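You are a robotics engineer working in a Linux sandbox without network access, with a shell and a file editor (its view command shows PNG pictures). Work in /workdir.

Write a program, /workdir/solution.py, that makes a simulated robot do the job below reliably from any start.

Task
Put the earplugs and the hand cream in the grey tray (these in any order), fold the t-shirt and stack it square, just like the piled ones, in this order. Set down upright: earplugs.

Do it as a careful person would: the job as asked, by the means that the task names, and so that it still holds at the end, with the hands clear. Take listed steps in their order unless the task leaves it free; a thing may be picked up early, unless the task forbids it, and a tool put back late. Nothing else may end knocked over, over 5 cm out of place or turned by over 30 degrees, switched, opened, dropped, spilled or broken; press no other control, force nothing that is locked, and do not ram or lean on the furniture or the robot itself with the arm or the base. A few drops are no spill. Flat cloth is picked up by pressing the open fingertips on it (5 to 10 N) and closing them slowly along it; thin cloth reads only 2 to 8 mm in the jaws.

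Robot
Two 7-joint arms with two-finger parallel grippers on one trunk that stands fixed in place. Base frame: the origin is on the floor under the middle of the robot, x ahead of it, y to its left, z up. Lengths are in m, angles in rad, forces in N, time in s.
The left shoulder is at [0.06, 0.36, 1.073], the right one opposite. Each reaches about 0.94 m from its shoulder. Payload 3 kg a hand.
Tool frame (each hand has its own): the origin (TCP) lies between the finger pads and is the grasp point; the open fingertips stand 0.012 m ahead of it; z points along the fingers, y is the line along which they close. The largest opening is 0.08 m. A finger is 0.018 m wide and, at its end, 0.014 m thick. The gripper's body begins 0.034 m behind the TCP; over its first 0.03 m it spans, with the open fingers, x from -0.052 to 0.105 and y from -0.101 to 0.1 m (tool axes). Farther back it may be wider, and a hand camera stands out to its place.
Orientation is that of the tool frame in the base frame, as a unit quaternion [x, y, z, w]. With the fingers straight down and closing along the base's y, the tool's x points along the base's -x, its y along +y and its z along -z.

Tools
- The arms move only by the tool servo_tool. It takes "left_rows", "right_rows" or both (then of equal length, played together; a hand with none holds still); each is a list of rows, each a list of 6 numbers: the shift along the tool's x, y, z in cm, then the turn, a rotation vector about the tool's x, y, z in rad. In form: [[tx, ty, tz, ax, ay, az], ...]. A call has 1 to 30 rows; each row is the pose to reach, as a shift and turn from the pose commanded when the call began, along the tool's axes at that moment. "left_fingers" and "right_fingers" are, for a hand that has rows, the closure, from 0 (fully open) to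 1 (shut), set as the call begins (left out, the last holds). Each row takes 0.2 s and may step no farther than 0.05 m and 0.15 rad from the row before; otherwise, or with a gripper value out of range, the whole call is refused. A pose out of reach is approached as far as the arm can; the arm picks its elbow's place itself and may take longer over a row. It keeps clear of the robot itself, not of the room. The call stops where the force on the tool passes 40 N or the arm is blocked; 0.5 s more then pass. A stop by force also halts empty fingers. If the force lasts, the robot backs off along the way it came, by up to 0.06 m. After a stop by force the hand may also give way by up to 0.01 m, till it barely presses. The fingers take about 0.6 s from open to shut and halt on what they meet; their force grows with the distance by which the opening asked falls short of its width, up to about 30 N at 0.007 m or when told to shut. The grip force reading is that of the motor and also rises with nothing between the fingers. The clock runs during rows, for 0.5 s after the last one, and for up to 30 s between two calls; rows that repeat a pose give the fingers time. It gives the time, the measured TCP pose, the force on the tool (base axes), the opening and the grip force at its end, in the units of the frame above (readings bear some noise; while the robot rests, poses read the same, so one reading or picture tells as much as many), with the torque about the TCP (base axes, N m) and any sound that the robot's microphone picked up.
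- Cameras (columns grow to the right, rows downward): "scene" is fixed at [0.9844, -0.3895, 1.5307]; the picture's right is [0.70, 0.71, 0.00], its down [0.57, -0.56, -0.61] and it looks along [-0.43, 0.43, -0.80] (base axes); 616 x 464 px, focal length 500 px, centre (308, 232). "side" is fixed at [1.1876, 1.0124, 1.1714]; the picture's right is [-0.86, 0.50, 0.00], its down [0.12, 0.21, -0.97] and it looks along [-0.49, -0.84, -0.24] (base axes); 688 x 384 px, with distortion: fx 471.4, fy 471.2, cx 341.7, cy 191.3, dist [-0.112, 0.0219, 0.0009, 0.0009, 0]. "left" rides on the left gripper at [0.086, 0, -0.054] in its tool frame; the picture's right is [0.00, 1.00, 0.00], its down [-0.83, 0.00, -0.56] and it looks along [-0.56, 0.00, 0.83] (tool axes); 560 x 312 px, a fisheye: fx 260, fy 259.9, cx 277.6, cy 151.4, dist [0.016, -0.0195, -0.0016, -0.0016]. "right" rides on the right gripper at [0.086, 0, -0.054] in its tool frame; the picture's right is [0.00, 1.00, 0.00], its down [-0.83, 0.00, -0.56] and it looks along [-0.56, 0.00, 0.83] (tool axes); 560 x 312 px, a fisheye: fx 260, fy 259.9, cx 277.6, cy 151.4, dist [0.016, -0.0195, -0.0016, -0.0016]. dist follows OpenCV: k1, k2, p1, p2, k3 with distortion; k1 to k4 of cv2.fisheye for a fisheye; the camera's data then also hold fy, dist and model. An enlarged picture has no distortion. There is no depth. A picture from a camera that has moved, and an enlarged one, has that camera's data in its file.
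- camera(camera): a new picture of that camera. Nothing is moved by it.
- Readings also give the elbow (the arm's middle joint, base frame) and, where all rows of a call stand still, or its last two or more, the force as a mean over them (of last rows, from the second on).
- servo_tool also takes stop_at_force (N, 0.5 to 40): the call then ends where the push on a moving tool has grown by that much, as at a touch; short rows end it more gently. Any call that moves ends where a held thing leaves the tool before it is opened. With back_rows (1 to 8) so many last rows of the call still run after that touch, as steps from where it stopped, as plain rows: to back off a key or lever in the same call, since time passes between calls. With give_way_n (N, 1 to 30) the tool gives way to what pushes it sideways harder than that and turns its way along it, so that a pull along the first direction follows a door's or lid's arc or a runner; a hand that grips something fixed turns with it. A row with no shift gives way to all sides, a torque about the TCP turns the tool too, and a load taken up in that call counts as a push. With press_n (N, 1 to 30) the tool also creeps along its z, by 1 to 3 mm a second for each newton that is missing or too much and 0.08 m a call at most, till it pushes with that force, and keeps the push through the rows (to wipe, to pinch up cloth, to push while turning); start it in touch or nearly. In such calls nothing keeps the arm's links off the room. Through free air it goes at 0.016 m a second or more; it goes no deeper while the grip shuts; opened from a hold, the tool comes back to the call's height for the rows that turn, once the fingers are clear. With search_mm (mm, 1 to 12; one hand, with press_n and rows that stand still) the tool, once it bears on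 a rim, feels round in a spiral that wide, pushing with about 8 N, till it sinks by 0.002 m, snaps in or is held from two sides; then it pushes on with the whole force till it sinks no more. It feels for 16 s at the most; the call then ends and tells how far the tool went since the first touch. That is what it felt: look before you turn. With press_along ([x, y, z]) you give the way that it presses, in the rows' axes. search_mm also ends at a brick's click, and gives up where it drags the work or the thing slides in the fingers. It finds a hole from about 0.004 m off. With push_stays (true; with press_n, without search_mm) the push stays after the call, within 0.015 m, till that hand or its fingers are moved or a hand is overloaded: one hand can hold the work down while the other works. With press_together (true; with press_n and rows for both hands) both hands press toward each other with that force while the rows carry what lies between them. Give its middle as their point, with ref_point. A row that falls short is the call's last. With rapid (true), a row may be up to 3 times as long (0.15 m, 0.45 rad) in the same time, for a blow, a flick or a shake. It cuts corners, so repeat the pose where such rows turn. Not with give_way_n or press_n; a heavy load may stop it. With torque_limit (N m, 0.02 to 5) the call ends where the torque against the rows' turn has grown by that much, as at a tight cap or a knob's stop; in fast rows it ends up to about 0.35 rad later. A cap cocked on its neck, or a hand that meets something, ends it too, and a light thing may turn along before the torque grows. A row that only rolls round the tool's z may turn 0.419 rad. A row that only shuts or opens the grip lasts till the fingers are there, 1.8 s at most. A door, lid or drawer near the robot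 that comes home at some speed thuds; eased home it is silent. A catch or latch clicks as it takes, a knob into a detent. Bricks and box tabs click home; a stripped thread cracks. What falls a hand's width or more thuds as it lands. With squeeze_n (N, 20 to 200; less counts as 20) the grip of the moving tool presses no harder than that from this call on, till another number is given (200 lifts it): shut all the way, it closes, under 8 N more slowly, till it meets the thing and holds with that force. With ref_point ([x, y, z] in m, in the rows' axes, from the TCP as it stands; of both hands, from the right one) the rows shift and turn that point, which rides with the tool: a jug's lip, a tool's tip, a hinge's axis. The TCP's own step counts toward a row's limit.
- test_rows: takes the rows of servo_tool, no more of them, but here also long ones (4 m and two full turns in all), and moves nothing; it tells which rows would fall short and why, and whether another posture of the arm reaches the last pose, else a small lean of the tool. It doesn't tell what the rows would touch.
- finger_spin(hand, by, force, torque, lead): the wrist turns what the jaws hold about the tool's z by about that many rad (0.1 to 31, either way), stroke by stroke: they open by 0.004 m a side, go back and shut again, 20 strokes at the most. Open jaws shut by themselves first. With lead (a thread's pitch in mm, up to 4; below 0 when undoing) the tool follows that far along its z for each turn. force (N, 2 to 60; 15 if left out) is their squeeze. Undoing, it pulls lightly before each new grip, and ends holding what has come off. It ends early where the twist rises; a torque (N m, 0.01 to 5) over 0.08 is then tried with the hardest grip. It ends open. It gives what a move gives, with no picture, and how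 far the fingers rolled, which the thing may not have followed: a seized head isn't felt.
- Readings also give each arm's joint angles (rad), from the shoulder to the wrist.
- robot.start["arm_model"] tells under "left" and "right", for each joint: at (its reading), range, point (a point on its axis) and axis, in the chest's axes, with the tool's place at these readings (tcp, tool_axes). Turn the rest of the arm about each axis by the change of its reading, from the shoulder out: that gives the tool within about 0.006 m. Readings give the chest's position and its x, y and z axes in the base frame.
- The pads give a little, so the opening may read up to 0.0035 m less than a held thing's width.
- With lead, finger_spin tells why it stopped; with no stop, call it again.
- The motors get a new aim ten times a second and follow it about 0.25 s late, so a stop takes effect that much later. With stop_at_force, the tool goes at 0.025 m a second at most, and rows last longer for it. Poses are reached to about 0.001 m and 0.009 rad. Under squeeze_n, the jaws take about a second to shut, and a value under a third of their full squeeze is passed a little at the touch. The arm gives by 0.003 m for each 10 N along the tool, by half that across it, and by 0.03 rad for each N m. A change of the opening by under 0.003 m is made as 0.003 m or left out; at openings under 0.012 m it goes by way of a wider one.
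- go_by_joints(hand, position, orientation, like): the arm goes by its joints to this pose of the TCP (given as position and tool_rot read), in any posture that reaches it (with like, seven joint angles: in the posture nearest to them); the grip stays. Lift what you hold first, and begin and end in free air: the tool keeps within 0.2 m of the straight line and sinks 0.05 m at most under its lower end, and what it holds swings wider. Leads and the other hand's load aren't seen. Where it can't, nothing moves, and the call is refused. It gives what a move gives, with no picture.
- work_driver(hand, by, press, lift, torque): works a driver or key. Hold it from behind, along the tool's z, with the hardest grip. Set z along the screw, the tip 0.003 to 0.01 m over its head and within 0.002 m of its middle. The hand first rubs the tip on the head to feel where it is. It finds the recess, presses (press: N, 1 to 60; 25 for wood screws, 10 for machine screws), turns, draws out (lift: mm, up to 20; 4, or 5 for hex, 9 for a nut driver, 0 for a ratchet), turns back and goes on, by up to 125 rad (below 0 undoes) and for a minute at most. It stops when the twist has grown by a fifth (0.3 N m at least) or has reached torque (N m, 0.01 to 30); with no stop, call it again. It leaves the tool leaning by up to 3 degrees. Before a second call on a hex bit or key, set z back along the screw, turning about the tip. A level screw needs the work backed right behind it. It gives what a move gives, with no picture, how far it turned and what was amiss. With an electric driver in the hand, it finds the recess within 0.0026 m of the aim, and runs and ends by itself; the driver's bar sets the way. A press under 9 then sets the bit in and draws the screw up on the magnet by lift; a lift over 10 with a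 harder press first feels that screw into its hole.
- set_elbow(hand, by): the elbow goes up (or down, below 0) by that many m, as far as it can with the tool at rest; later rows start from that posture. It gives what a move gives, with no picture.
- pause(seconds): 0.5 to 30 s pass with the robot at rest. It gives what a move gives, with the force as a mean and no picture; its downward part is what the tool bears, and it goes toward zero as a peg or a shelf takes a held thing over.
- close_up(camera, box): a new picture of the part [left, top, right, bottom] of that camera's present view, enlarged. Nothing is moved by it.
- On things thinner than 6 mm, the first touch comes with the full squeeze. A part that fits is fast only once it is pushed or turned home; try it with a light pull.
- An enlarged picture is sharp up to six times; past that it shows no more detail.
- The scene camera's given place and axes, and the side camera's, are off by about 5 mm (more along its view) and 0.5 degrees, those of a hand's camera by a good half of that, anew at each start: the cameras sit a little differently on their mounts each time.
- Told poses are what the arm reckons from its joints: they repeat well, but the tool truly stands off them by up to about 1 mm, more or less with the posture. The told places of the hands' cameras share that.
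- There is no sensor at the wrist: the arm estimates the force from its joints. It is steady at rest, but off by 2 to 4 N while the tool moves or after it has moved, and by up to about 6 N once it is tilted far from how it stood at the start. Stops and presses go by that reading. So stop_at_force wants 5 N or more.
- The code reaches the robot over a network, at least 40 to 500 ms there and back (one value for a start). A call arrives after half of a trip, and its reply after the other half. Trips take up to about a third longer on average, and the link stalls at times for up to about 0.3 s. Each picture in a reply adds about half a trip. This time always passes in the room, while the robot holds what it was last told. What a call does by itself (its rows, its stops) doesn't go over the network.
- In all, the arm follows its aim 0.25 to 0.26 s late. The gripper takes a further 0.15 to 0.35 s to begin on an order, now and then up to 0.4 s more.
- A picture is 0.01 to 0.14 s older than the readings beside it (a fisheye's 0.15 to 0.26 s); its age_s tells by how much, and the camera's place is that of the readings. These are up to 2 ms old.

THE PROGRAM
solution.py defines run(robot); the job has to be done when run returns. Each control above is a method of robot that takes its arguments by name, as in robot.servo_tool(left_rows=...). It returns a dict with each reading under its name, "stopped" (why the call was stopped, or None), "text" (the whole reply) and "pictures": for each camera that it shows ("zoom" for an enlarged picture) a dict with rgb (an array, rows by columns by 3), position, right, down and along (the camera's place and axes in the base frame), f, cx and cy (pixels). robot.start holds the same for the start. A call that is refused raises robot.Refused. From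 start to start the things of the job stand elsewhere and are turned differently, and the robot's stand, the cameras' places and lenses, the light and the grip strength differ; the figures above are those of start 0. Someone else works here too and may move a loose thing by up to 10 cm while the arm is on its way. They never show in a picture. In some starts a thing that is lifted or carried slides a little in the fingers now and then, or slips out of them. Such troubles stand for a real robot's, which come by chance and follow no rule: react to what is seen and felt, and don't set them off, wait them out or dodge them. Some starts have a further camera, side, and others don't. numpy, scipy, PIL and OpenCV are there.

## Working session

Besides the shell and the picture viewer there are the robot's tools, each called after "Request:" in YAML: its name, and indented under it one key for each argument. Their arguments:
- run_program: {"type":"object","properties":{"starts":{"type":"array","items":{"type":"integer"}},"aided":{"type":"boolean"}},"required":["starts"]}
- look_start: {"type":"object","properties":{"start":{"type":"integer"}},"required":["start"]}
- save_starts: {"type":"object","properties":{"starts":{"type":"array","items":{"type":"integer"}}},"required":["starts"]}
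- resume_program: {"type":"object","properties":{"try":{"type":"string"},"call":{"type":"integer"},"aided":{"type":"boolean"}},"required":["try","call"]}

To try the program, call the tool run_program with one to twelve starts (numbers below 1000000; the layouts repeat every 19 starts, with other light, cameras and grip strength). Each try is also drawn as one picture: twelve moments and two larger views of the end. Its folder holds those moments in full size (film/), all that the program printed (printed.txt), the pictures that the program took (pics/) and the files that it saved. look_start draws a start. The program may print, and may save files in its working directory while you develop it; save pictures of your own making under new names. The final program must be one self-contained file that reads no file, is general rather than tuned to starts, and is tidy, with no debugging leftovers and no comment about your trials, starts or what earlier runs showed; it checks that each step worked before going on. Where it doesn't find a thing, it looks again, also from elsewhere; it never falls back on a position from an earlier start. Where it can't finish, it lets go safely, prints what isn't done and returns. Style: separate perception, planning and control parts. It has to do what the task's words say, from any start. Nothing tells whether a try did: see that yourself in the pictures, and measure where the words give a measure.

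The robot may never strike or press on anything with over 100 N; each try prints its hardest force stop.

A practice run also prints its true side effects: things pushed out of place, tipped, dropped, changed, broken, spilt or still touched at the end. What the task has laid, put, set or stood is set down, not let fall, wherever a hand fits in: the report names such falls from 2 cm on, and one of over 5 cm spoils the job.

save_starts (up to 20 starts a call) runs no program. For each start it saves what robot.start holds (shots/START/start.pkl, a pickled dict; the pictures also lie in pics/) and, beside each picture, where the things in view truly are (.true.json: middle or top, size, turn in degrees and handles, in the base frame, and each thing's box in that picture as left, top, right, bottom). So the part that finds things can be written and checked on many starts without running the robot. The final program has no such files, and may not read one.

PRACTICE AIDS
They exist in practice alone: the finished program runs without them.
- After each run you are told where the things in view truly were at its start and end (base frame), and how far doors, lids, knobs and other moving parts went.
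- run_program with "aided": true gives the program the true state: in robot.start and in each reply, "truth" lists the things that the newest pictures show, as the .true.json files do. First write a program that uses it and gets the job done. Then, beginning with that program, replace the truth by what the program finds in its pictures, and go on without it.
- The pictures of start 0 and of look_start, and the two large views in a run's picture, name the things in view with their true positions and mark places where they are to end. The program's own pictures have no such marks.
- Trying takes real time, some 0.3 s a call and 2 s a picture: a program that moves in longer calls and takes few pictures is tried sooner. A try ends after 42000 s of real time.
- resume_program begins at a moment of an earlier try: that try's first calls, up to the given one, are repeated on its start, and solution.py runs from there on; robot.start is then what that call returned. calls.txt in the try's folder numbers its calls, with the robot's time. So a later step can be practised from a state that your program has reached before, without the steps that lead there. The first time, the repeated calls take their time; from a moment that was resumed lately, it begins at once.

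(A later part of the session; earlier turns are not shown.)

View /workdir/v/all_right0.png

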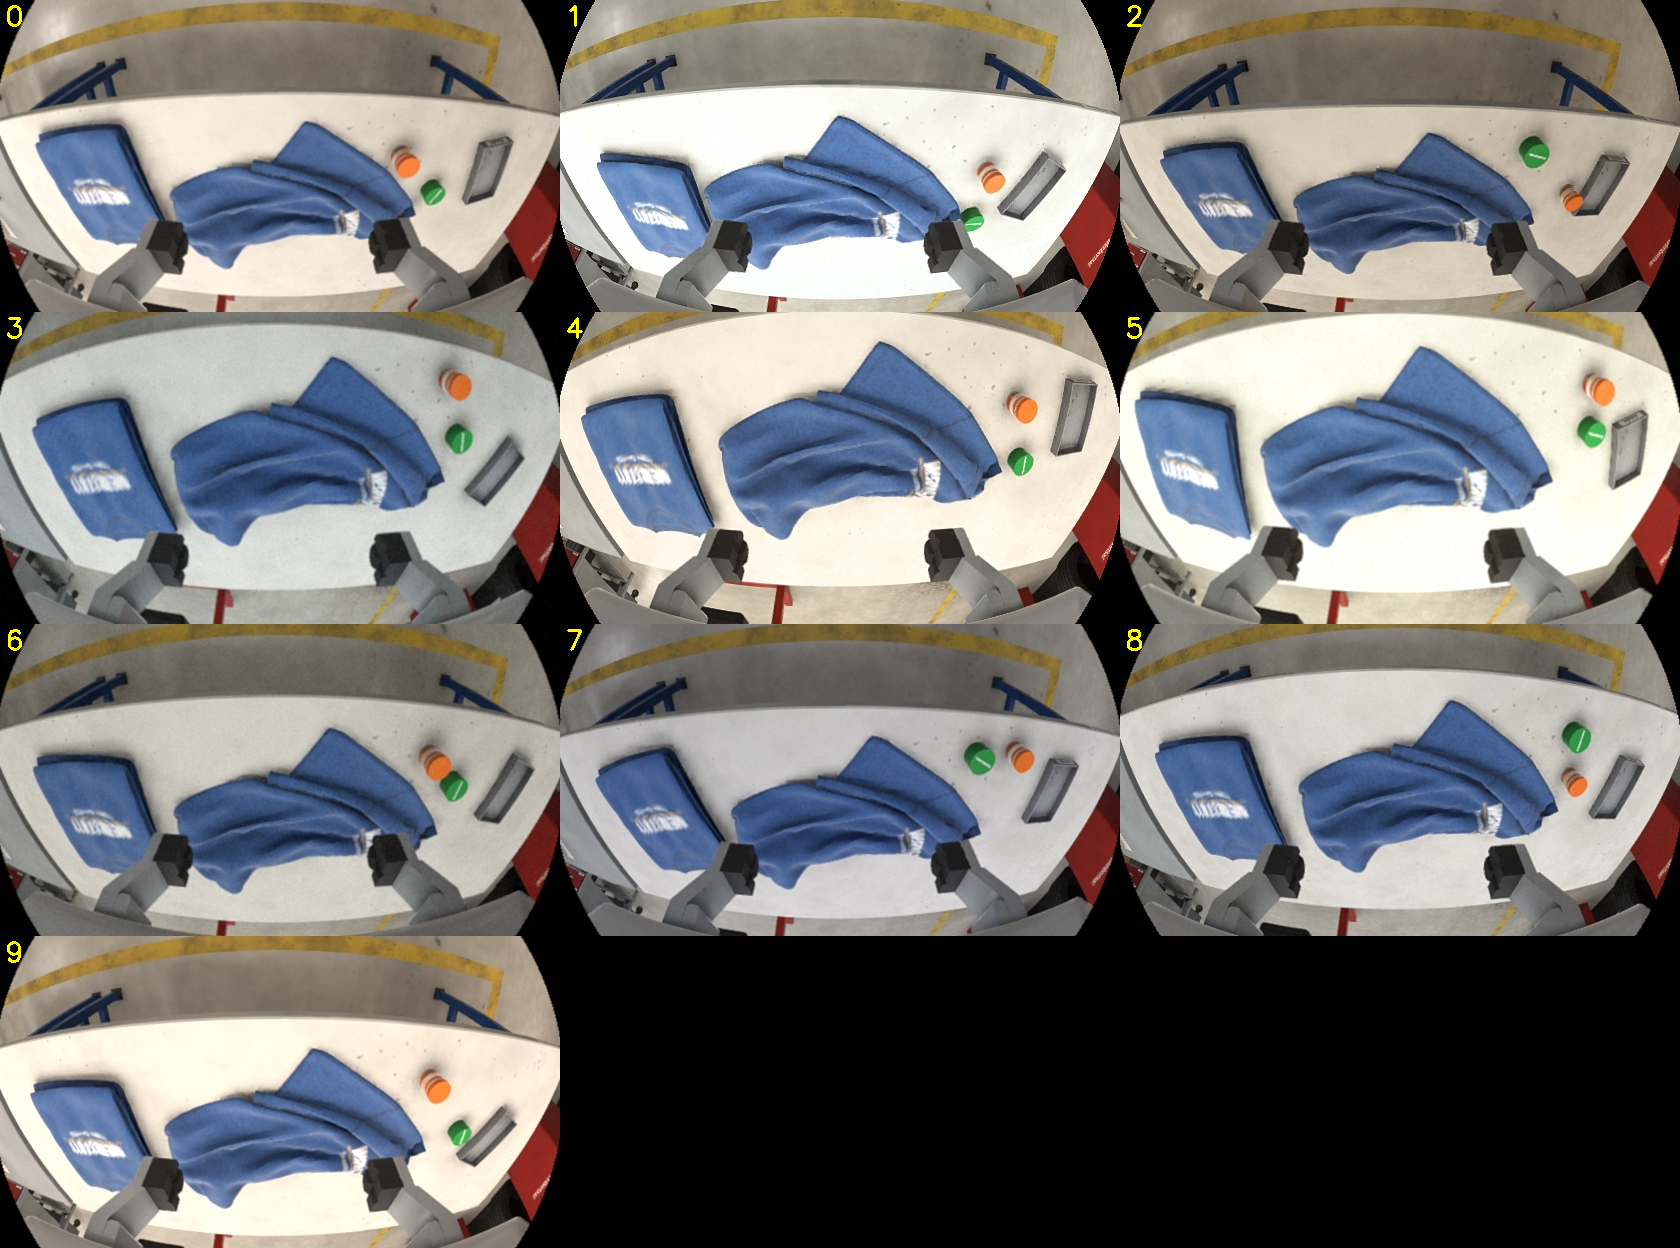

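View /workdir/v/all_scene0.png

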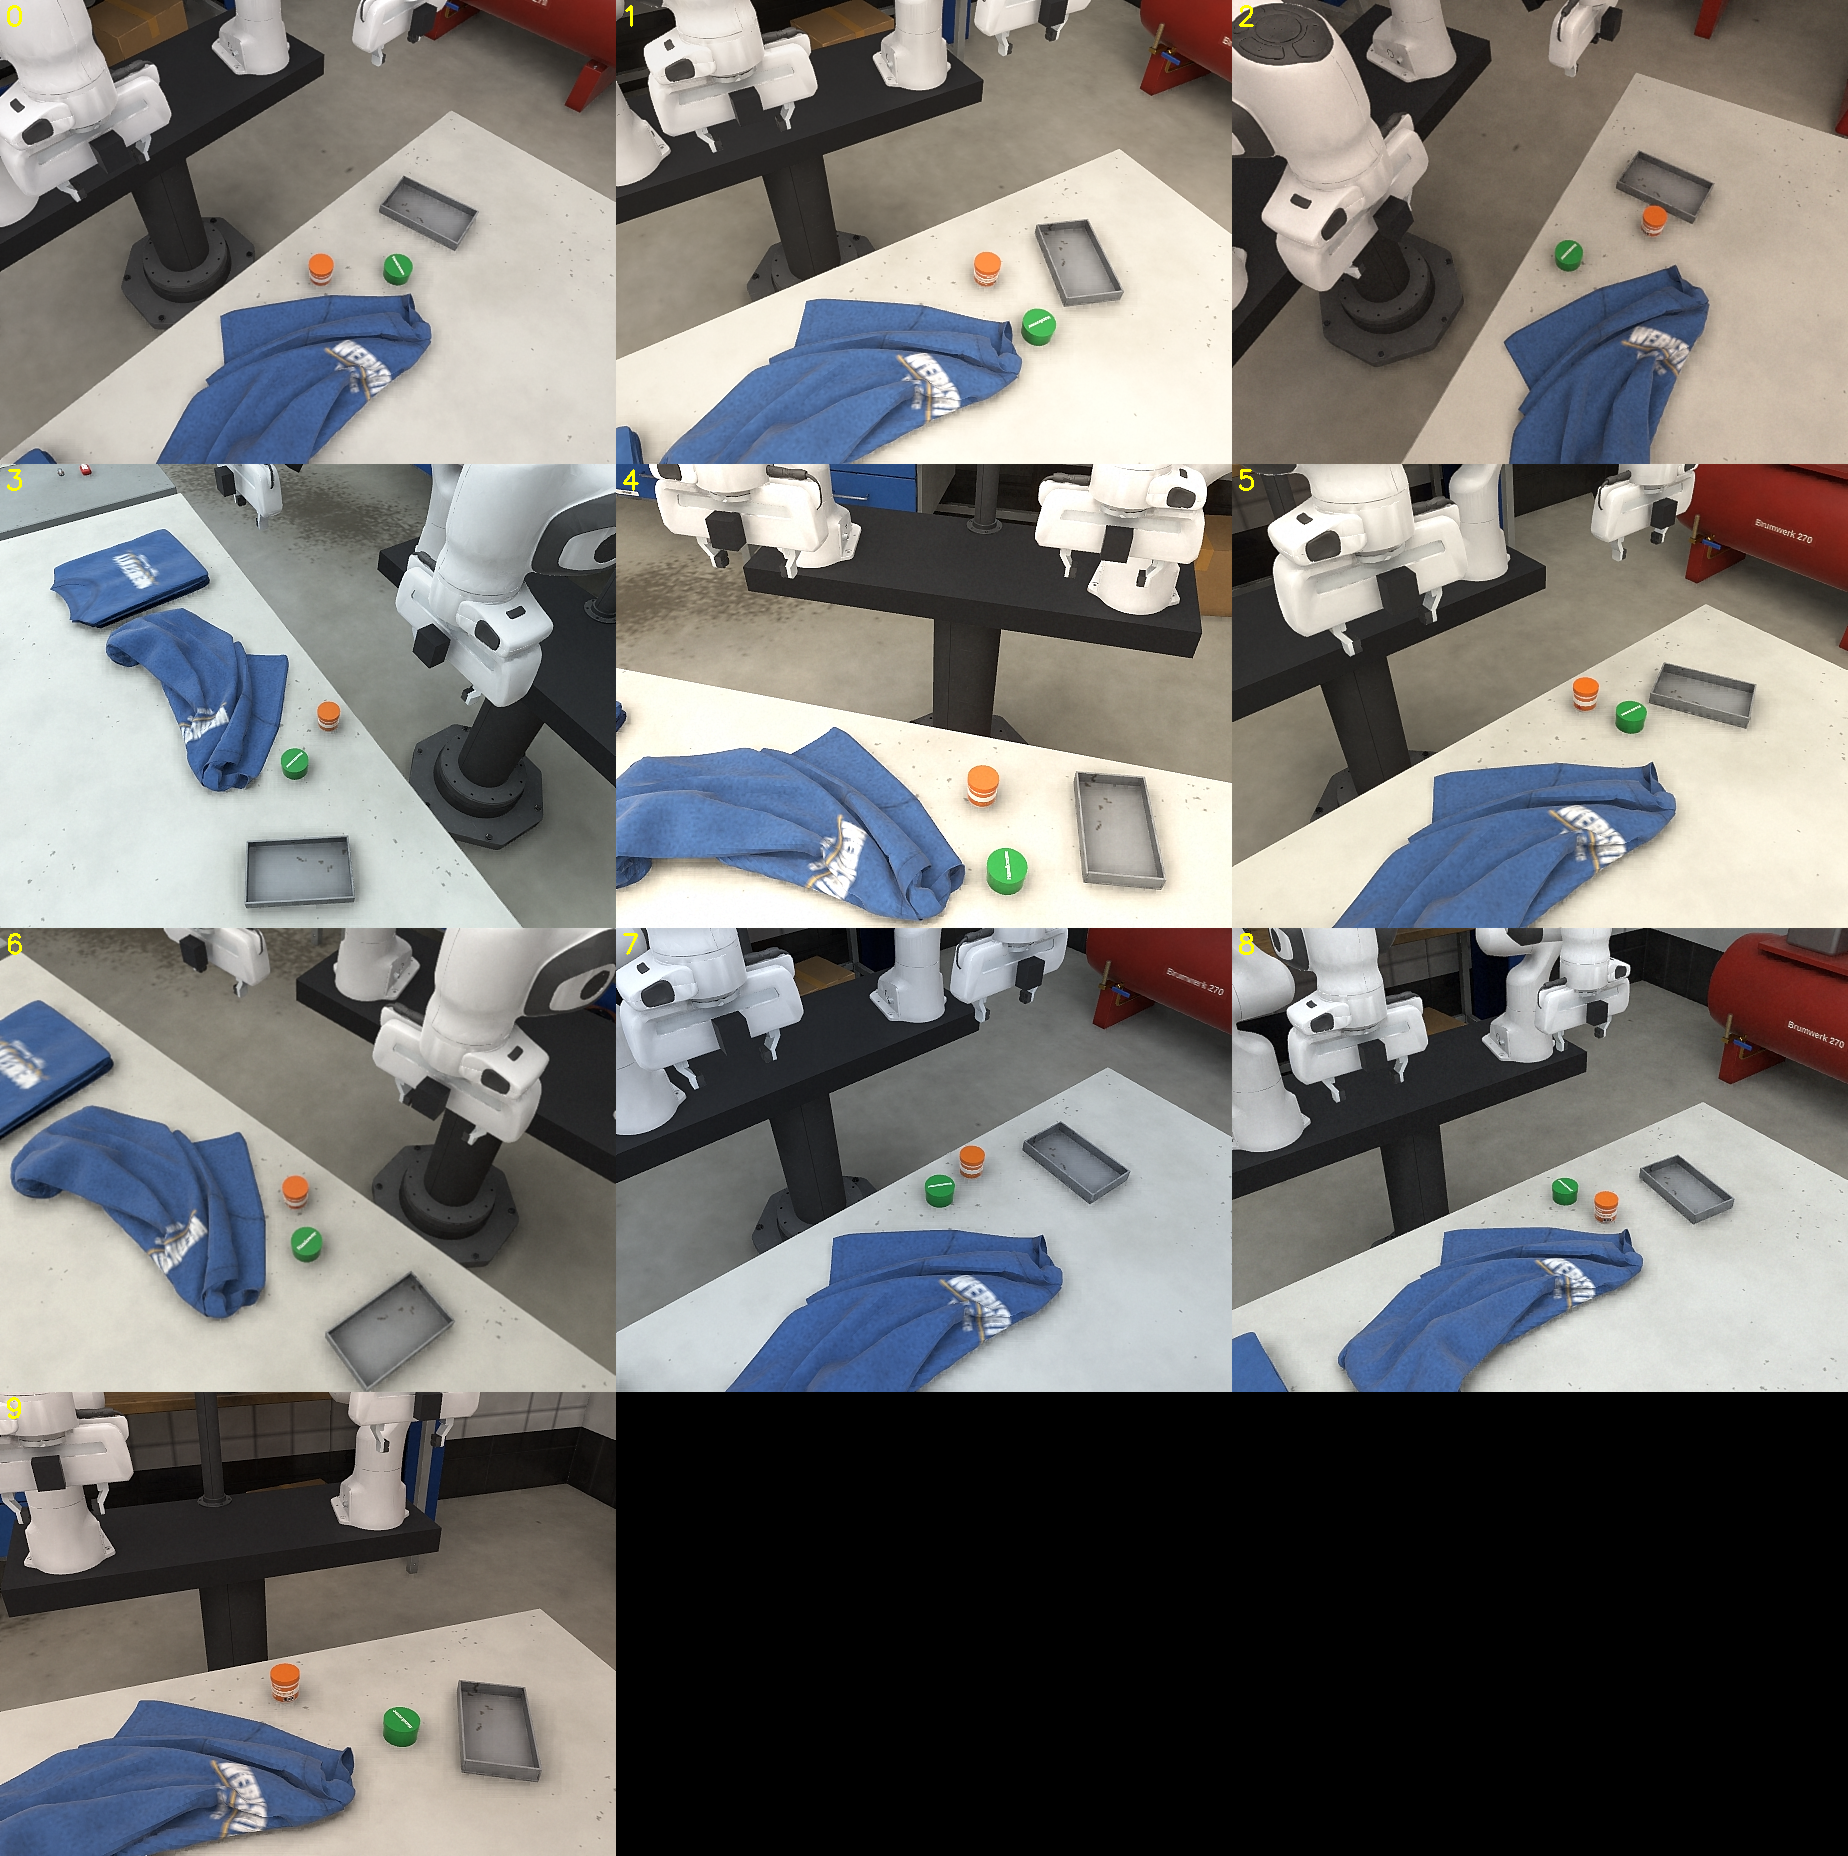

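```bash
cd /workdir; cat > dev/geo.py <<'E'
import numpy as np, cv2, json, pickle
def load(path):
    c=json.load(open(path+'.json')); c={k:(np.array(v) if isinstance(v,list) else v) for k,v in c.items()}
    c['rgb']=cv2.imread(path+'.png')[:,:,::-1].copy(); return c
def project(c,P):
    P=np.asarray(P,float); d=P-c['position']
    x=d@c['right']; y=d@c['down']; z=d@c['along']
    fy=c.get('fy',c['f']); m=c.get('model')
    if m=='fisheye':
        r=np.hypot(x,y)+1e-12; t=np.arctan2(r,z); k=c['dist']
        td=t*(1+k[0]*t**2+k[1]*t**4+k[2]*t**6+k[3]*t**8)
        u,v=x/r*td,y/r*td; u=np.where(t<1.25,u,1e3)
    else:
        u,v=x/z,y/z
        if m=='radial':
            k1,k2,p1,p2,k3=c['dist']; r2=u*u+v*v; s=1+k1*r2+k2*r2**2+k3*r2**3
            u,v=u*s+2*p1*u*v+p2*(r2+2*u*u), v*s+p1*(r2+2*v*v)+2*p2*u*v
            u=np.where(r2<1.5,u,1e3)
        u=np.where(z>0,u,1e3)
    return np.stack([c['cx']+c['f']*u,c['cy']+fy*v],-1)
def rays(c,uv):
    uv=np.asarray(uv,float); u=(uv[...,0]-c['cx'])/c['f']; v=(uv[...,1]-c['cy'])/c.get('fy',c['f']); m=c.get('model')
    if m=='fisheye':
        td=np.hypot(u,v)+1e-12; t=td.copy(); k=c['dist']
        for _ in range(20): t=td/(1+k[0]*t**2+k[1]*t**4+k[2]*t**6+k[3]*t**8)
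        x,y,z=u/td*np.sin(t),v/td*np.sin(t),np.cos(t)
    else:
        x,y=u.copy(),v.copy()
        if m=='radial':
            k1,k2,p1,p2,k3=c['dist']
            for _ in range(20):
                r2=x*x+y*y; s=1+k1*r2+k2*r2**2+k3*r2**3
                x,y=(u-2*p1*x*y-p2*(r2+2*x*x))/s,(v-p1*(r2+2*y*y)-2*p2*x*y)/s
        z=np.ones_like(x)
    d=x[...,None]*c['right']+y[...,None]*c['down']+z[...,None]*c['along']
    return d/np.linalg.norm(d,axis=-1,keepdims=True)
def onplane(c,uv,z):
    d=rays(c,uv); return c['position']+d*((z-c['position'][2])/d[...,2])[...,None]
def ortho(c,z=0.74,xr=(0.4,1.3),yr=(-1.1,0.7),res=0.001,grid=True):
    # as the robot sees it: x up, y left
    xs=np.arange(xr[1],xr[0],-res); ys=np.arange(yr[1],yr[0],-res)
    X,Y=np.meshgrid(xs,ys,indexing='ij'); uv=project(c,np.stack([X,Y,X*0+z],-1)).astype(np.float32)
    im=cv2.remap(c['rgb'][:,:,::-1].copy(),uv[...,0],uv[...,1],cv2.INTER_CUBIC)
    if grid: drawgrid(im,xr,yr,res)
    return im
def drawgrid(im,xr,yr,res):
    for x in np.arange(np.ceil(xr[0]*10)/10,xr[1],0.1):
        r=int(round((xr[1]-x)/res)); im[r:r+1,::4]=(0,0,255); cv2.putText(im,f'{x:.1f}',(2,r-2),0,0.45,(0,0,255),1)
    for y in np.arange(np.ceil(yr[0]*10)/10,yr[1],0.1):
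        r=int(round((yr[1]-y)/res)); im[::4,r:r+1]=(0,0,255); cv2.putText(im,f'{y:.1f}',(r+2,12),0,0.45,(0,0,255),1)
E
cd dev; python3 - <<'E'
from geo import *
a=ortho(load('../shots/3/pics/000_right'),res=0.0012)
b=ortho(load('../shots/3/pics/000_scene'),res=0.0012)
cv2.imwrite('../v/o.png',np.vstack([a,b]))
E
```

```text
(no output)
```

View /workdir/v/o.png

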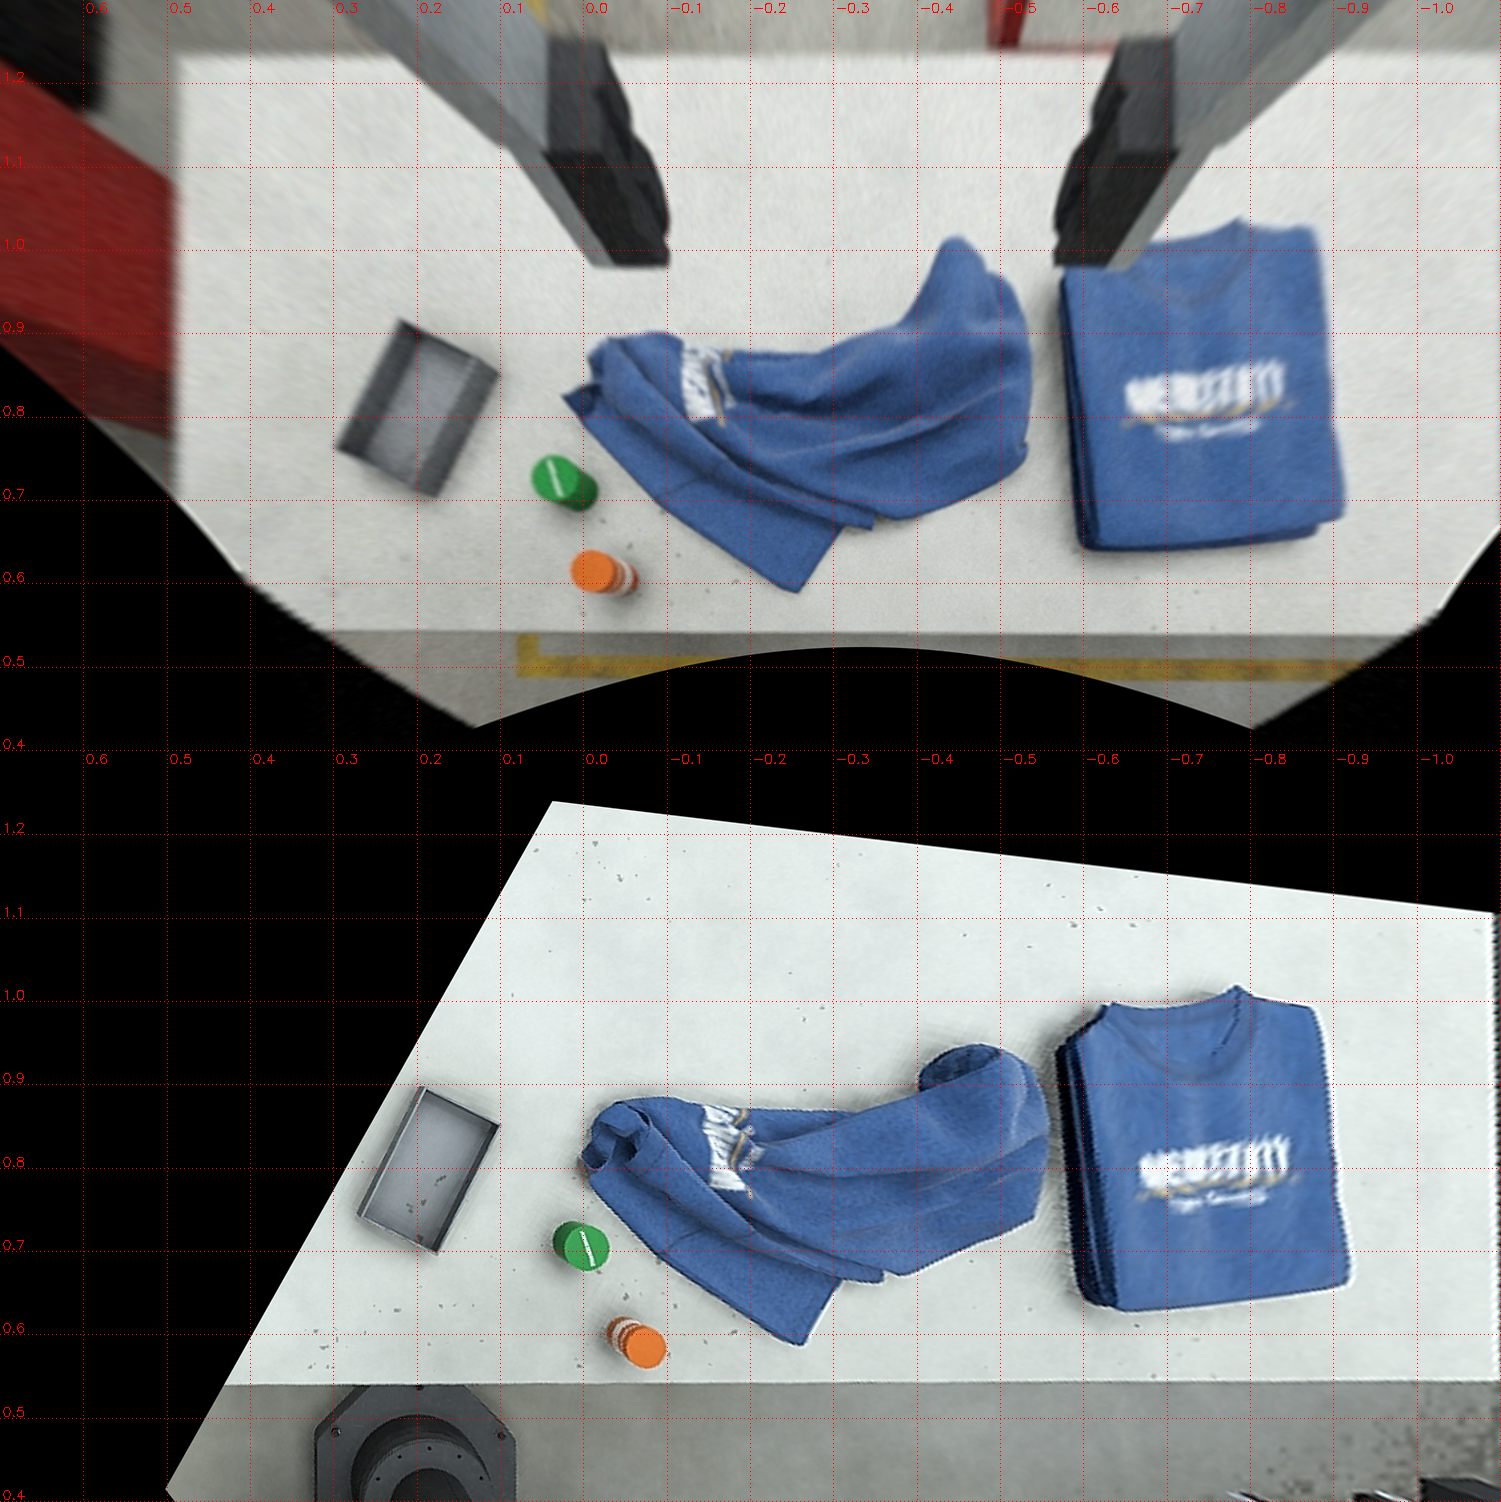

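Request:
look_start:
  start: 3

```text
time_s: 0.0
left_position: [0.5538, 0.152, 1.069]
left_tool_rot: [0.0, 1.0, 0.0, 0.0]
left_ft_force: [0.0, 0.0, 0.0]
left_wrist_torque: [0.0, 0.0, 0.0]
left_opening: 0.08
left_grip_force: 0.1
left_joint angles: [0.297, -0.031, 0.101, 2.114, 0.003, 1.061, 0.396]
left_elbow: [0.1261, 0.3312, 1.3911]
right_position: [0.6047, -0.3357, 1.0672]
right_tool_rot: [0.001, 1.0, 0.0, 0.0]
right_ft_force: [0.0, 0.0, 0.0]
right_wrist_torque: [0.0, 0.0, 0.0]
right_opening: 0.08
right_grip_force: 0.1
right_joint angles: [0.024, -0.002, 0.021, 2.082, 0.0, 1.063, 0.047]
right_elbow: [0.1421, -0.356, 1.389]
chest position: [0.0001, -0.0001, 1.0729]
chest axes: [[1.0, -0.0002, 0.0], [0.0002, 1.0, 0.0], [0.0, 0.0, 1.0]]
pictures: runs/002_start3/pics/000_scene.png, runs/002_start3/pics/000_right.png, runs/002_start3/pics/000_left.png, runs/002_start3/pics/000_side.png
```

```bash
cd /workdir; ls runs runs/*; cat > dev/lib0.py <<'E'
import numpy as np, cv2, time
from scipy.spatial.transform import Rotation as Rot, Slerp
TABLE=0.74
SH={'left':np.array([0.06,0.36,1.073]),'right':np.array([0.06,-0.36,1.073])}
DOWN=np.array([[-1.,0,0],[0,1,0],[0,0,-1]])
def rz(a): return Rot.from_euler('z',a).as_matrix()
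def ori(yaw=0.,tilt=0.,toward=None):
    """yaw deg of the hand about the vertical; fingers lean by tilt deg toward azimuth `toward` (default: yaw)"""
    t=np.radians(yaw if toward is None else toward)
    ax=np.array([np.sin(t),-np.cos(t),0])
    return Rot.from_rotvec(ax*np.radians(tilt)).as_matrix()@rz(np.radians(yaw))@DOWN
class Bot:
    def __init__(s,robot):
        s.r=robot; s.last=robot.start; s.cmd={}; s.n=0
        for h in SH: s.sync(h)
    def meas(s,h): return np.array(s.last[h+'_position'],float),Rot.from_quat(s.last[h+'_tool_rot']).as_matrix()
    def sync(s,h): s.cmd[h]=s.meas(h)
    def log(s,tag,rep):
        s.n+=1
        o=f"[{s.n}] {tag} t={rep.get('time_s')} wall={time.time()%100000:.0f}"
        for h in SH:
            if h+'_position' in rep: o+=f" | {h[0]} {rep[h+'_position']} F{rep[h+'_ft_force']} o{rep[h+'_opening']} g{rep[h+'_grip_force']}"
        if rep.get('stopped'): o+=' STOP '+str(rep['stopped'])
        print(o)
        for t in rep.get('truth') or []:
            if 'neck' in t: print('     ',{k:v for k,v in t.items() if k not in('box','name')})
    def path(s,h,way,step=0.04,turn=0.12):
        p,R=s.cmd[h]; out=[]
        for q,Q in way:
            q=p if q is None else np.array(q,float); Q=R if Q is None else Q
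            rv=Rot.from_matrix(R.T@Q).as_rotvec()
            n=max(1,int(np.ceil(max(np.linalg.norm(q-p)/step,np.linalg.norm(rv)/turn))))
            out+=[(p+(q-p)*k/n,R@Rot.from_rotvec(rv*k/n).as_matrix()) for k in range(1,n+1)]
            p,R=q,Q
        return out
    def play(s,tracks,fingers=None,tag='move',**kw):
        n=max(len(t) for t in tracks.values())
        tracks={h:t+[t[-1]]*(n-len(t)) for h,t in tracks.items()}
        for i in range(0,n,30):
            a=dict(kw)
            for h,t in tracks.items():
                p,R=s.cmd[h]
                a[h+'_rows']=[[float(v) for v in np.r_[100*R.T@(q-p),Rot.from_matrix(R.T@Q).as_rotvec()]] for q,Q in t[i:i+30]]
                if fingers and h in fingers: a[h+'_fingers']=float(fingers[h])
            rep=s.r.servo_tool(**a); s.last=rep; s.log(tag,rep)
            for h,t in tracks.items():
                s.cmd[h]=t[i:i+30][-1]
                p,R=s.meas(h); e=np.linalg.norm(p-s.cmd[h][0]); ea=Rot.from_matrix(R.T@s.cmd[h][1]).magnitude()
                if rep['stopped'] or 'press_n' in kw or e>0.006 or ea>0.04:
                    if 'press_n' not in kw and not rep['stopped']: print(f'   {h} off by {e:.4f} {ea:.3f}',rep['text'].split('time_s')[0], rep[h+'_joint angles'])
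                    s.sync(h)
            if rep['stopped']: break
        return rep
    def go(s,h,*way,f=None,step=0.04,turn=0.12,**kw):
        return s.play({h:s.path(h,way,step,turn)},None if f is None else {h:f},**kw)
    def go2(s,*way,step=0.04,turn=0.12,fingers=None,**kw):
        cur=dict(s.cmd); tr={h:[] for h in SH}
        for w in way:
            n=1; seg={}
            for h,(q,Q) in zip(('left','right'),w):
                p,R=cur[h]; q=p if q is None else np.array(q,float); Q=R if Q is None else Q
                rv=Rot.from_matrix(R.T@Q).as_rotvec(); seg[h]=(p,R,q,rv); cur[h]=(q,Q)
                n=max(n,int(np.ceil(max(np.linalg.norm(q-p)/step,np.linalg.norm(rv)/turn))))
            for h,(p,R,q,rv) in seg.items():
                tr[h]+=[(p+(q-p)*k/n,R@Rot.from_rotvec(rv*k/n).as_matrix()) for k in range(1,n+1)]
        return s.play(tr,fingers,**kw)
    def grip(s,h,f,n=3,**kw): return s.play({h:[s.cmd[h]]*n},{h:f},tag=f'grip{f}',**kw)
    def cam(s,c):
        rep=s.r.camera(camera=c); s.log('cam '+c,rep); return rep['pictures'][c]
    def zoom(s,c,box):
        rep=s.r.close_up(camera=c,box=[int(v) for v in box]); s.log('zoom '+c,rep); return rep['pictures']['zoom']
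E
cat > dev/e1.py <<'E'
def run(robot):
    b=Bot(robot)
    r=b.go('right',((0.75,-0.3,1.0),ori(0,0)))
    print(r['text']); print(r.keys(), r['pictures'].keys())
    b.cam('right')
    b.go('right',((0.82,-0.12,0.9),ori(20,15)))
    b.cam('right')
    b.zoom('right',[200,80,400,230])
    b.zoom('scene',[170,240,300,340])
    b.go('right',((0.8,-0.45,0.95),ori(0,0)))
    b.cam('right')
    b.go('right',((0.75,-0.7,1.0),ori(0,0)))
    b.cam('right')
    b.go('right',((0.68,-0.72,0.83),ori(0,0)))
    b.cam('right')
    r=b.go('right',((0.68,-0.72,0.75),None),stop_at_force=6,step=0.01)
    print(r['text'])
    b.cam('right')
    b.zoom('scene',[30,30,230,180])
    b.go('right',((0.68,-0.72,0.85),None))
    b.go('right',((0.6,-0.45,0.80),None))
    r=b.go('right',((0.6,-0.45,0.74),None),stop_at_force=6,step=0.01)
    print(r['text'])
    b.go('right',((0.6,-0.45,0.85),None))
    b.cam('side')
E
cat dev/lib0.py dev/e1.py > solution.py
```

```text
runs:
002_start3

runs/002_start3:
pics
```

Request:
run_program:
  starts: [3]
  aided: true

```text
start 3: the program ran to its end; ended at 24 s after 20 calls; force stops 0; side effects: none; picture: runs/003_start3/film.png
truly, at the start (base frame, m): earplugs middle [0.603, -0.047, 0.763], turned -114.0 degrees; grey tray top [0.799, 0.187, 0.744], turned -117.0 degrees; hand cream middle [0.71, 0.01, 0.755], turned 18.0 degrees; work t-shirt middle [0.79, -0.291, 0.757], its own corners (two of the hem, then the upper outer ends) [[0.758, -0.438, 0.742], [0.78, -0.432, 0.741], [0.596, -0.231, 0.741], [0.687, -0.324, 0.746]], the middle of its top edge [0.854, -0.038, 0.746], 32% lying open; grey tray middle [0.799, 0.187, 0.752], turned -117.0 degrees
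truly, at the end (base frame, m): earplugs middle [0.603, -0.047, 0.763], turned -114.0 degrees; grey tray top [0.799, 0.187, 0.744], turned -117.0 degrees; hand cream middle [0.71, 0.01, 0.755], turned 18.0 degrees; work t-shirt middle [0.79, -0.291, 0.757], its own corners (two of the hem, then the upper outer ends) [[0.758, -0.438, 0.742], [0.78, -0.432, 0.741], [0.596, -0.231, 0.741], [0.687, -0.324, 0.746]], the middle of its top edge [0.854, -0.038, 0.746], 32% lying open; folded work t-shirt middle [0.824, -0.704, 0.769], turned -83.0 degrees; folded work t-shirt middle [0.829, -0.704, 0.749], turned -86.0 degrees; grey tray middle [0.799, 0.187, 0.752], turned -117.0 degrees
0.231, 0.741], [0.687, -0.324, 0.746]], 'lies_open': 0.32, 'neck': [0.854, -0.038, 0.746]}
[18] move t=22.6 wall=46381 | l [0.5537, 0.1522, 1.069] F[-0.7, -0.1, -0.4] o0.08 g0.0 | r [0.5995, -0.4519, 0.7516] F[0.1, -0.7, 1.1] o0.08 g0.1 STOP stopped in row 7 (right hand): the force on the tool changed by as much as was asked; the commanded pose now lies on the row's line, as far along as the tool got
      {'centre': [0.79, -0.291, 0.757], 'corners': [[0.93, -0.49, 0.742], [0.865, -0.019, 0.749], [0.688, -0.095, 0.741], [0.742, -0.522, 0.749]], 'top_z': 0.814, 'own_corners': [[0.758, -0.438, 0.742], [0.78, -0.432, 0.741], [0.596, -0.231, 0.741], [0.687, -0.324, 0.746]], 'lies_open': 0.32, 'neck': [0.854, -0.038, 0.746]}
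time_s: 22.6
left_position: [0.5537, 0.1522, 1.069]
left_tool_rot: [0.0, 1.0, 0.0, 0.0]
left_ft_force: [-0.7, -0.1, -0.4]
left_wrist_torque: [-0.12, 0.06, -0.02]
left_opening: 0.08
left_grip_force: 0.0
left_joint angles: [0.297, -0.031, 0.101, 2.114, 0.003, 1.061, 0.394]
left_elbow: [0.126, 0.331, 1.3911]
right_position: [0.5995, -0.4519, 0.7516]
right_tool_rot: [0.0, 1.0, 0.0, -0.001]
right_ft_force: [0.1, -0.7, 1.1]
right_wrist_torque: [0.14, -0.1, 0.0]
right_opening: 0.08
right_grip_force: 0.1
right_joint angles: [-0.155, 0.597, -0.01, 2.182, 0.014, 0.367, -0.178]
right_elbow: [0.3031, -0.399, 1.288]
right joints allow a turn about the tool's z of: [2.967, -4.189]
chest position: [0.0001, -0.0001, 1.0729]
chest axes: [[1.0, 0.0, 0.0], [0.0, 1.0, 0.0], [0.0, 0.0, 1.0]]
stopped in row 7 (right hand): the force on the tool changed by as much as was asked; the commanded pose now lies on the row's line, as far along as the tool got
[19] move t=23.8 wall=46382 | l [0.5539, 0.152, 1.069] F[0.4, 0.8, -1.3] o0.08 g0.0 | r [0.5993, -0.45, 0.8493] F[0.3, -0.4, -1.0] o0.08 g0.1
      {'centre': [0.79, -0.291, 0.757], 'corners': [[0.93, -0.49, 0.742], [0.865, -0.019, 0.749], [0.688, -0.095, 0.741], [0.742, -0.522, 0.749]], 'top_z': 0.814, 'own_corners': [[0.758, -0.438, 0.742], [0.78, -0.432, 0.741], [0.596, -0.231, 0.741], [0.687, -0.324, 0.746]], 'lies_open': 0.32, 'neck': [0.854, -0.038, 0.746]}
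[20] cam side t=None wall=46382
      {'centre': [0.79, -0.291, 0.757], 'corners': [[0.93, -0.49, 0.742], [0.865, -0.019, 0.749], [0.688, -0.095, 0.741], [0.742, -0.522, 0.749]], 'top_z': 0.814, 'own_corners': [[0.758, -0.438, 0.742], [0.78, -0.432, 0.741], [0.596, -0.231, 0.741], [0.687, -0.324, 0.746]], 'lies_open': 0.32, 'neck': [0.854, -0.038, 0.746]}
```

```bash
cd /workdir; ls -R runs/003_start3; grep -v "'centre'" runs/003_start3/printed.txt | cut -c1-330 | head -70; cat runs/003_start3/calls.txt | cut -c1-200
```

```text
runs/003_start3:
calls.txt
film
film.png
pics
printed.txt
solution.py

runs/003_start3/film:
00_0s.png
01_0s.png
02_5s.png
03_5s.png
04_10s.png
05_10s.png
06_17s.png
07_17s.png
08_23s.png
09_23s.png
10_24s.png
11_24s.png

runs/003_start3/pics:
000_left.json
000_left.png
000_right.json
000_right.png
000_scene.json
000_scene.png
000_side.json
000_side.png
002_right.json
002_right.png
004_right.json
004_right.png
005_zoom.json
005_zoom.png
007_zoom.json
007_zoom.png
009_right.json
009_right.png
012_right.json
012_right.png
014_right.json
014_right.png
016_right.json
016_right.png
017_zoom.json
017_zoom.png
024_side.json
024_side.png
[1] move t=2.3 wall=46362 | l [0.5538, 0.152, 1.0689] F[-0.8, -0.9, -0.2] o0.08 g0.1 | r [0.7495, -0.3008, 1.0008] F[2.5, 0.3, -0.5] o0.08 g0.1
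time_s: 2.3
left_position: [0.5538, 0.152, 1.0689]
left_tool_rot: [0.0, 1.0, 0.0, 0.0]
left_ft_force: [-0.8, -0.9, -0.2]
left_wrist_torque: [-0.02, -0.06, -0.01]
left_opening: 0.08
left_grip_force: 0.1
left_joint angles: [0.297, -0.031, 0.101, 2.112, 0.003, 1.061, 0.396]
left_elbow: [0.1261, 0.3312, 1.3911]
right_position: [0.7495, -0.3008, 1.0008]
right_tool_rot: [0.001, 1.0, 0.0, 0.0]
right_ft_force: [2.5, 0.3, -0.5]
right_wrist_torque: [0.14, 0.19, -0.07]
right_opening: 0.08
right_grip_force: 0.1
right_joint angles: [0.058, 0.503, 0.035, 1.543, -0.019, 1.096, 0.098]
right_elbow: [0.284, -0.3441, 1.3099]
right joints allow a turn about the tool's z of: [2.094, -4.014]
chest position: [0.0002, -0.0001, 1.0729]
chest axes: [[1.0, 0.0, -0.0001], [0.0, 1.0, 0.0], [0.0001, 0.0, 1.0]]
dict_keys(['stopped', 'text', 'time_s', 'left_position', 'left_tool_rot', 'left_ft_force', 'left_wrist_torque', 'left_opening', 'left_grip_force', 'left_joint angles', 'left_elbow', 'right_position', 'right_tool_rot', 'right_ft_force', 'right_wrist_torque', 'right_opening', 'right_grip_force', 'right_joint angles', 'right_elbow'
[2] cam right t=None wall=46363
[3] move t=4.9 wall=46364 | l [0.5538, 0.152, 1.069] F[1.0, -0.1, -0.2] o0.08 g0.1 | r [0.8199, -0.1207, 0.901] F[-0.5, -0.1, 1.0] o0.08 g0.1
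[4] cam right t=None wall=46366
[5] zoom right t=None wall=46367
[6] zoom scene t=None wall=46367
[7] move t=7.7 wall=46369 | l [0.5539, 0.1518, 1.069] F[-0.5, -0.2, 1.3] o0.08 g0.0 | r [0.7996, -0.4516, 0.9507] F[0.8, 0.8, 0.0] o0.08 g0.0
[8] cam right t=None wall=46369
[9] move t=10.5 wall=46371 | l [0.5537, 0.1522, 1.0691] F[0.3, -1.2, 0.7] o0.08 g0.1 | r [0.7509, -0.6991, 1.0005] F[0.5, -0.9, 0.6] o0.08 g0.1
[10] cam right t=None wall=46371
[11] move t=12.2 wall=46372 | l [0.5538, 0.152, 1.069] F[-0.6, -0.7, -0.6] o0.08 g0.1 | r [0.6808, -0.7197, 0.83] F[0.8, -0.3, -0.4] o0.08 g0.0
[12] cam right t=None wall=46373
[13] move t=15.1 wall=46375 | l [0.5537, 0.1522, 1.0691] F[0.3, -1.0, -1.0] o0.08 g0.2 | r [0.6812, -0.7195, 0.7889] F[0.1, -0.1, 2.4] o0.08 g0.1 STOP stopped in row 6 (right hand): the force on the tool changed by as much as was asked; the commanded pose now lies on the row's line, as far along as the tool got
time_s: 15.1
left_position: [0.5537, 0.1522, 1.0691]
left_tool_rot: [0.0, 1.0, 0.0, 0.0]
left_ft_force: [0.3, -1.0, -1.0]
left_wrist_torque: [0.02, 0.11, 0.03]
left_opening: 0.08
left_grip_force: 0.2
left_joint angles: [0.297, -0.033, 0.101, 2.114, 0.003, 1.061, 0.394]
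left_elbow: [0.126, 0.331, 1.3911]
right_position: [0.6812, -0.7195, 0.7889]
right_tool_rot: [0.0, 1.0, 0.0, -0.002]
right_ft_force: [0.1, -0.1, 2.4]
right_wrist_torque: [0.24, 0.0, -0.03]
right_opening: 0.08
right_grip_force: 0.1
right_joint angles: [-0.485, 0.897, -0.049, 1.45, 0.051, 0.799, -0.552]
right_elbow: [0.3221, -0.5029, 1.206]
right joints allow a turn about the tool's z of: [2.967, -3.491]
chest position: [0.0001, -0.0001, 1.0729]
chest axes: [[1.0, 0.0, 0.0], [0.0, 1.0, 0.0], [0.0, 0.0, 1.0]]
stopped in row 6 (right hand): the force on the tool changed by as much as was asked; the commanded pose now lies on the row's line, as far along as the tool got
[14] cam right t=None wall=46376
[15] zoom scene t=None wall=46376
[16] move t=16.9 wall=46378 | l [0.5537, 0.1522, 1.069] F[0.2, 0.2, -1.3] o0.08 g0.1 | r [0.6791, -0.7208, 0.8494] F[2.1, -1.0, -0.4] o0.08 g0.1
[17] move t=19.8 wall=46380 | l [0.5537, 0.1522, 1.0691] F[-0.2, 0.9, 1.2] o0.08 g0.0 | r [0.5996, -0.4521, 0.7991] F[-0.1, 0.1, 0.1] o0.08 g0.1
[18] move t=22.6 wall=46381 | l [0.5537, 0.1522, 1.069] F[-0.7, -0.1, -0.4] o0.08 g0.0 | r [0.5995, -0.4519, 0.7516] F[0.1, -0.7, 1.1] o0.08 g0.1 STOP stopped in row 7 (right hand): the force on the tool changed by as much as was asked; the commanded pose now lies on the row's line, as far along as the tool got
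time_s: 22.6
left_position: [0.5537, 0.1522, 1.069]
left_tool_rot: [0.0, 1.0, 0.0, 0.0]
left_ft_force: [-0.7, -0.1, -0.4]
left_wrist_torque: [-0.12, 0.06, -0.02]
left_opening: 0.08
left_grip_force: 0.0
left_joint angles: [0.297, -0.031, 0.101, 2.114, 0.003, 1.061, 0.394]
left_elbow: [0.126, 0.331, 1.3911]
right_position: [0.5995, -0.4519, 0.7516]
1 2.3 s servo_tool
2 2.4 s camera
3 4.9 s servo_tool
4 4.9 s camera
5 5.0 s close_up
6 5.1 s close_up
7 7.7 s servo_tool
8 7.7 s camera
9 10.5 s servo_tool
10 10.5 s camera
11 12.2 s servo_tool
12 12.3 s camera
13 15.1 s servo_tool
14 15.1 s camera
15 15.2 s close_up
16 16.9 s servo_tool
17 19.8 s servo_tool
18 22.6 s servo_tool
19 23.8 s servo_tool
20 23.9 s camera
```

View /workdir/runs/003_start3/film.png

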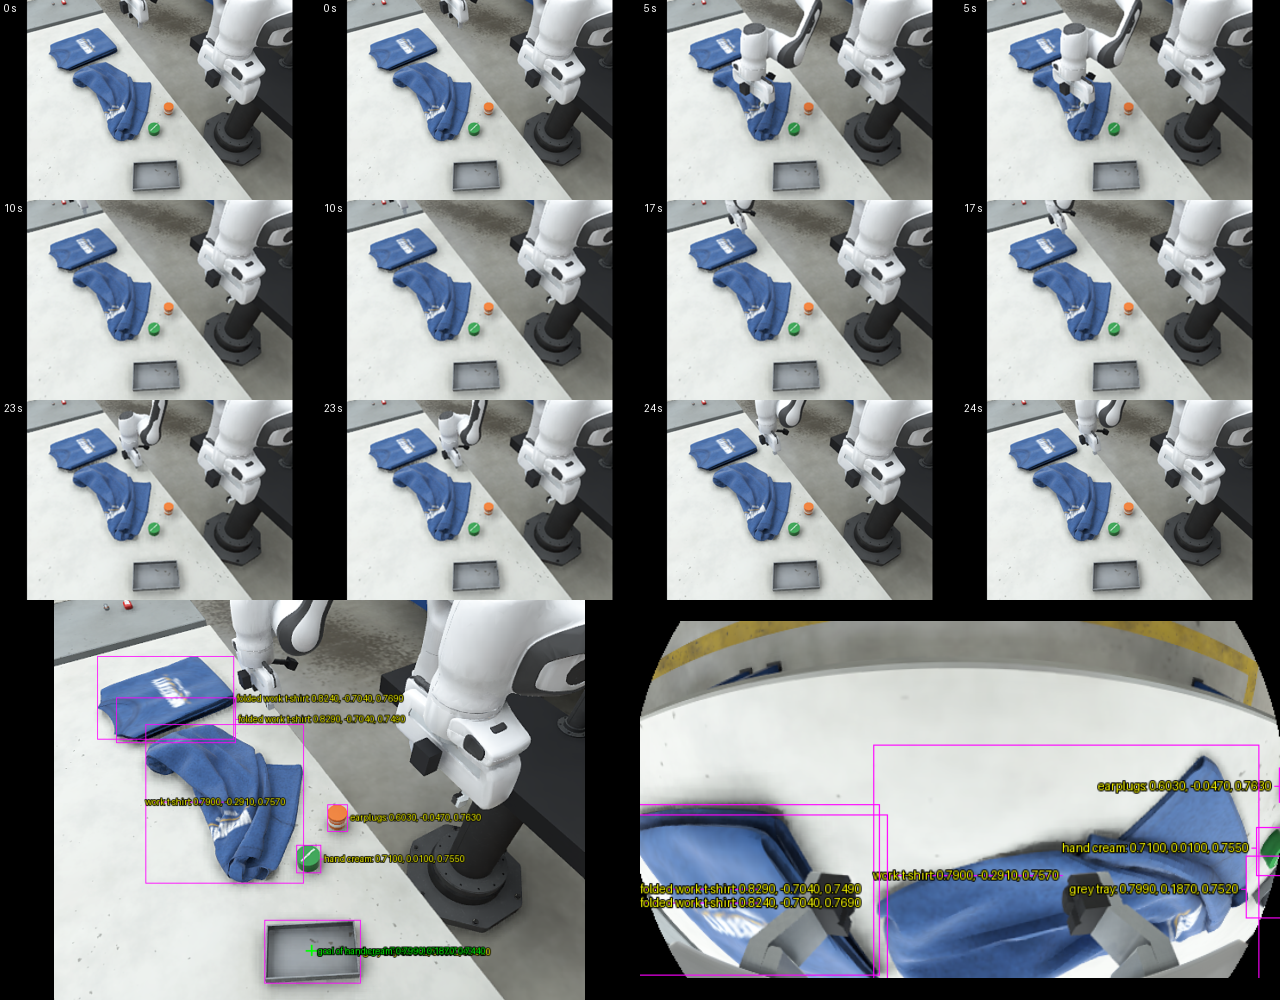

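```bash
cd /workdir; cat > dev/m.py <<'E'
#!/usr/bin/env python3
# montage: m.py run cols [files or all]
import sys,glob,cv2,numpy as np,os
run=glob.glob(f'/workdir/runs/{sys.argv[1]}_*')[0]; cols=int(sys.argv[2])
sel=sys.argv[3:]
W=int(os.environ.get('W',600))
if sel==['film']: fs=sorted(glob.glob(run+'/film/*.png'))
elif not sel: fs=[f for f in sorted(glob.glob(run+'/pics/*.png')) if '/000_' not in f]
elif ':' in sel[0]:
    a,b=sel[0].split(':'); fs=[f for f in sorted(glob.glob(run+'/pics/*.png')) if '/000_' not in f][int(a or 0):int(b) if b else None]
else: fs=sum([sorted(glob.glob(run+f'/pics/{s}*.png') or glob.glob(run+f'/{s}*.png')) for s in sel],[])
ims=[]
for f in fs:
    i=cv2.imread(f); i=cv2.resize(i,(W,int(i.shape[0]*W/i.shape[1])),interpolation=cv2.INTER_AREA if i.shape[1]>W else cv2.INTER_CUBIC)
    cv2.putText(i,os.path.basename(f)[:-4],(4,18),0,0.6,(0,0,0),3); cv2.putText(i,os.path.basename(f)[:-4],(4,18),0,0.6,(0,255,255),1); ims.append(i)
rows=[]
for k in range(0,len(ims),cols):
    r=ims[k:k+cols]; h=max(i.shape[0] for i in r); row=np.zeros((h,W*cols,3),np.uint8)
    for j,i in enumerate(r): row[:i.shape[0],j*W:(j+1)*W]=i
    rows.append(row)
cv2.imwrite('/workdir/v/m.png',np.vstack(rows)); print(len(ims))
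E
chmod +x dev/m.py; dev/m.py 003 3; cat runs/003_start3/pics/005_zoom.json; python3 -c "
import cv2;print(cv2.imread('/workdir/runs/003_start3/pics/005_zoom.png').shape,cv2.imread('/workdir/runs/003_start3/pics/007_zoom.png').shape)"
```

```text
10
{"position": [0.7287, -0.1538, 0.9312], "right": [-0.3428, 0.9394, -0.0], "down": [0.6152, 0.2245, 0.7557], "along": [0.71, 0.259, -0.655], "f": 665.0, "cx": 210.7, "cy": 268.9, "age_s": 0.215}(560, 560, 3) (464, 616, 3)
```

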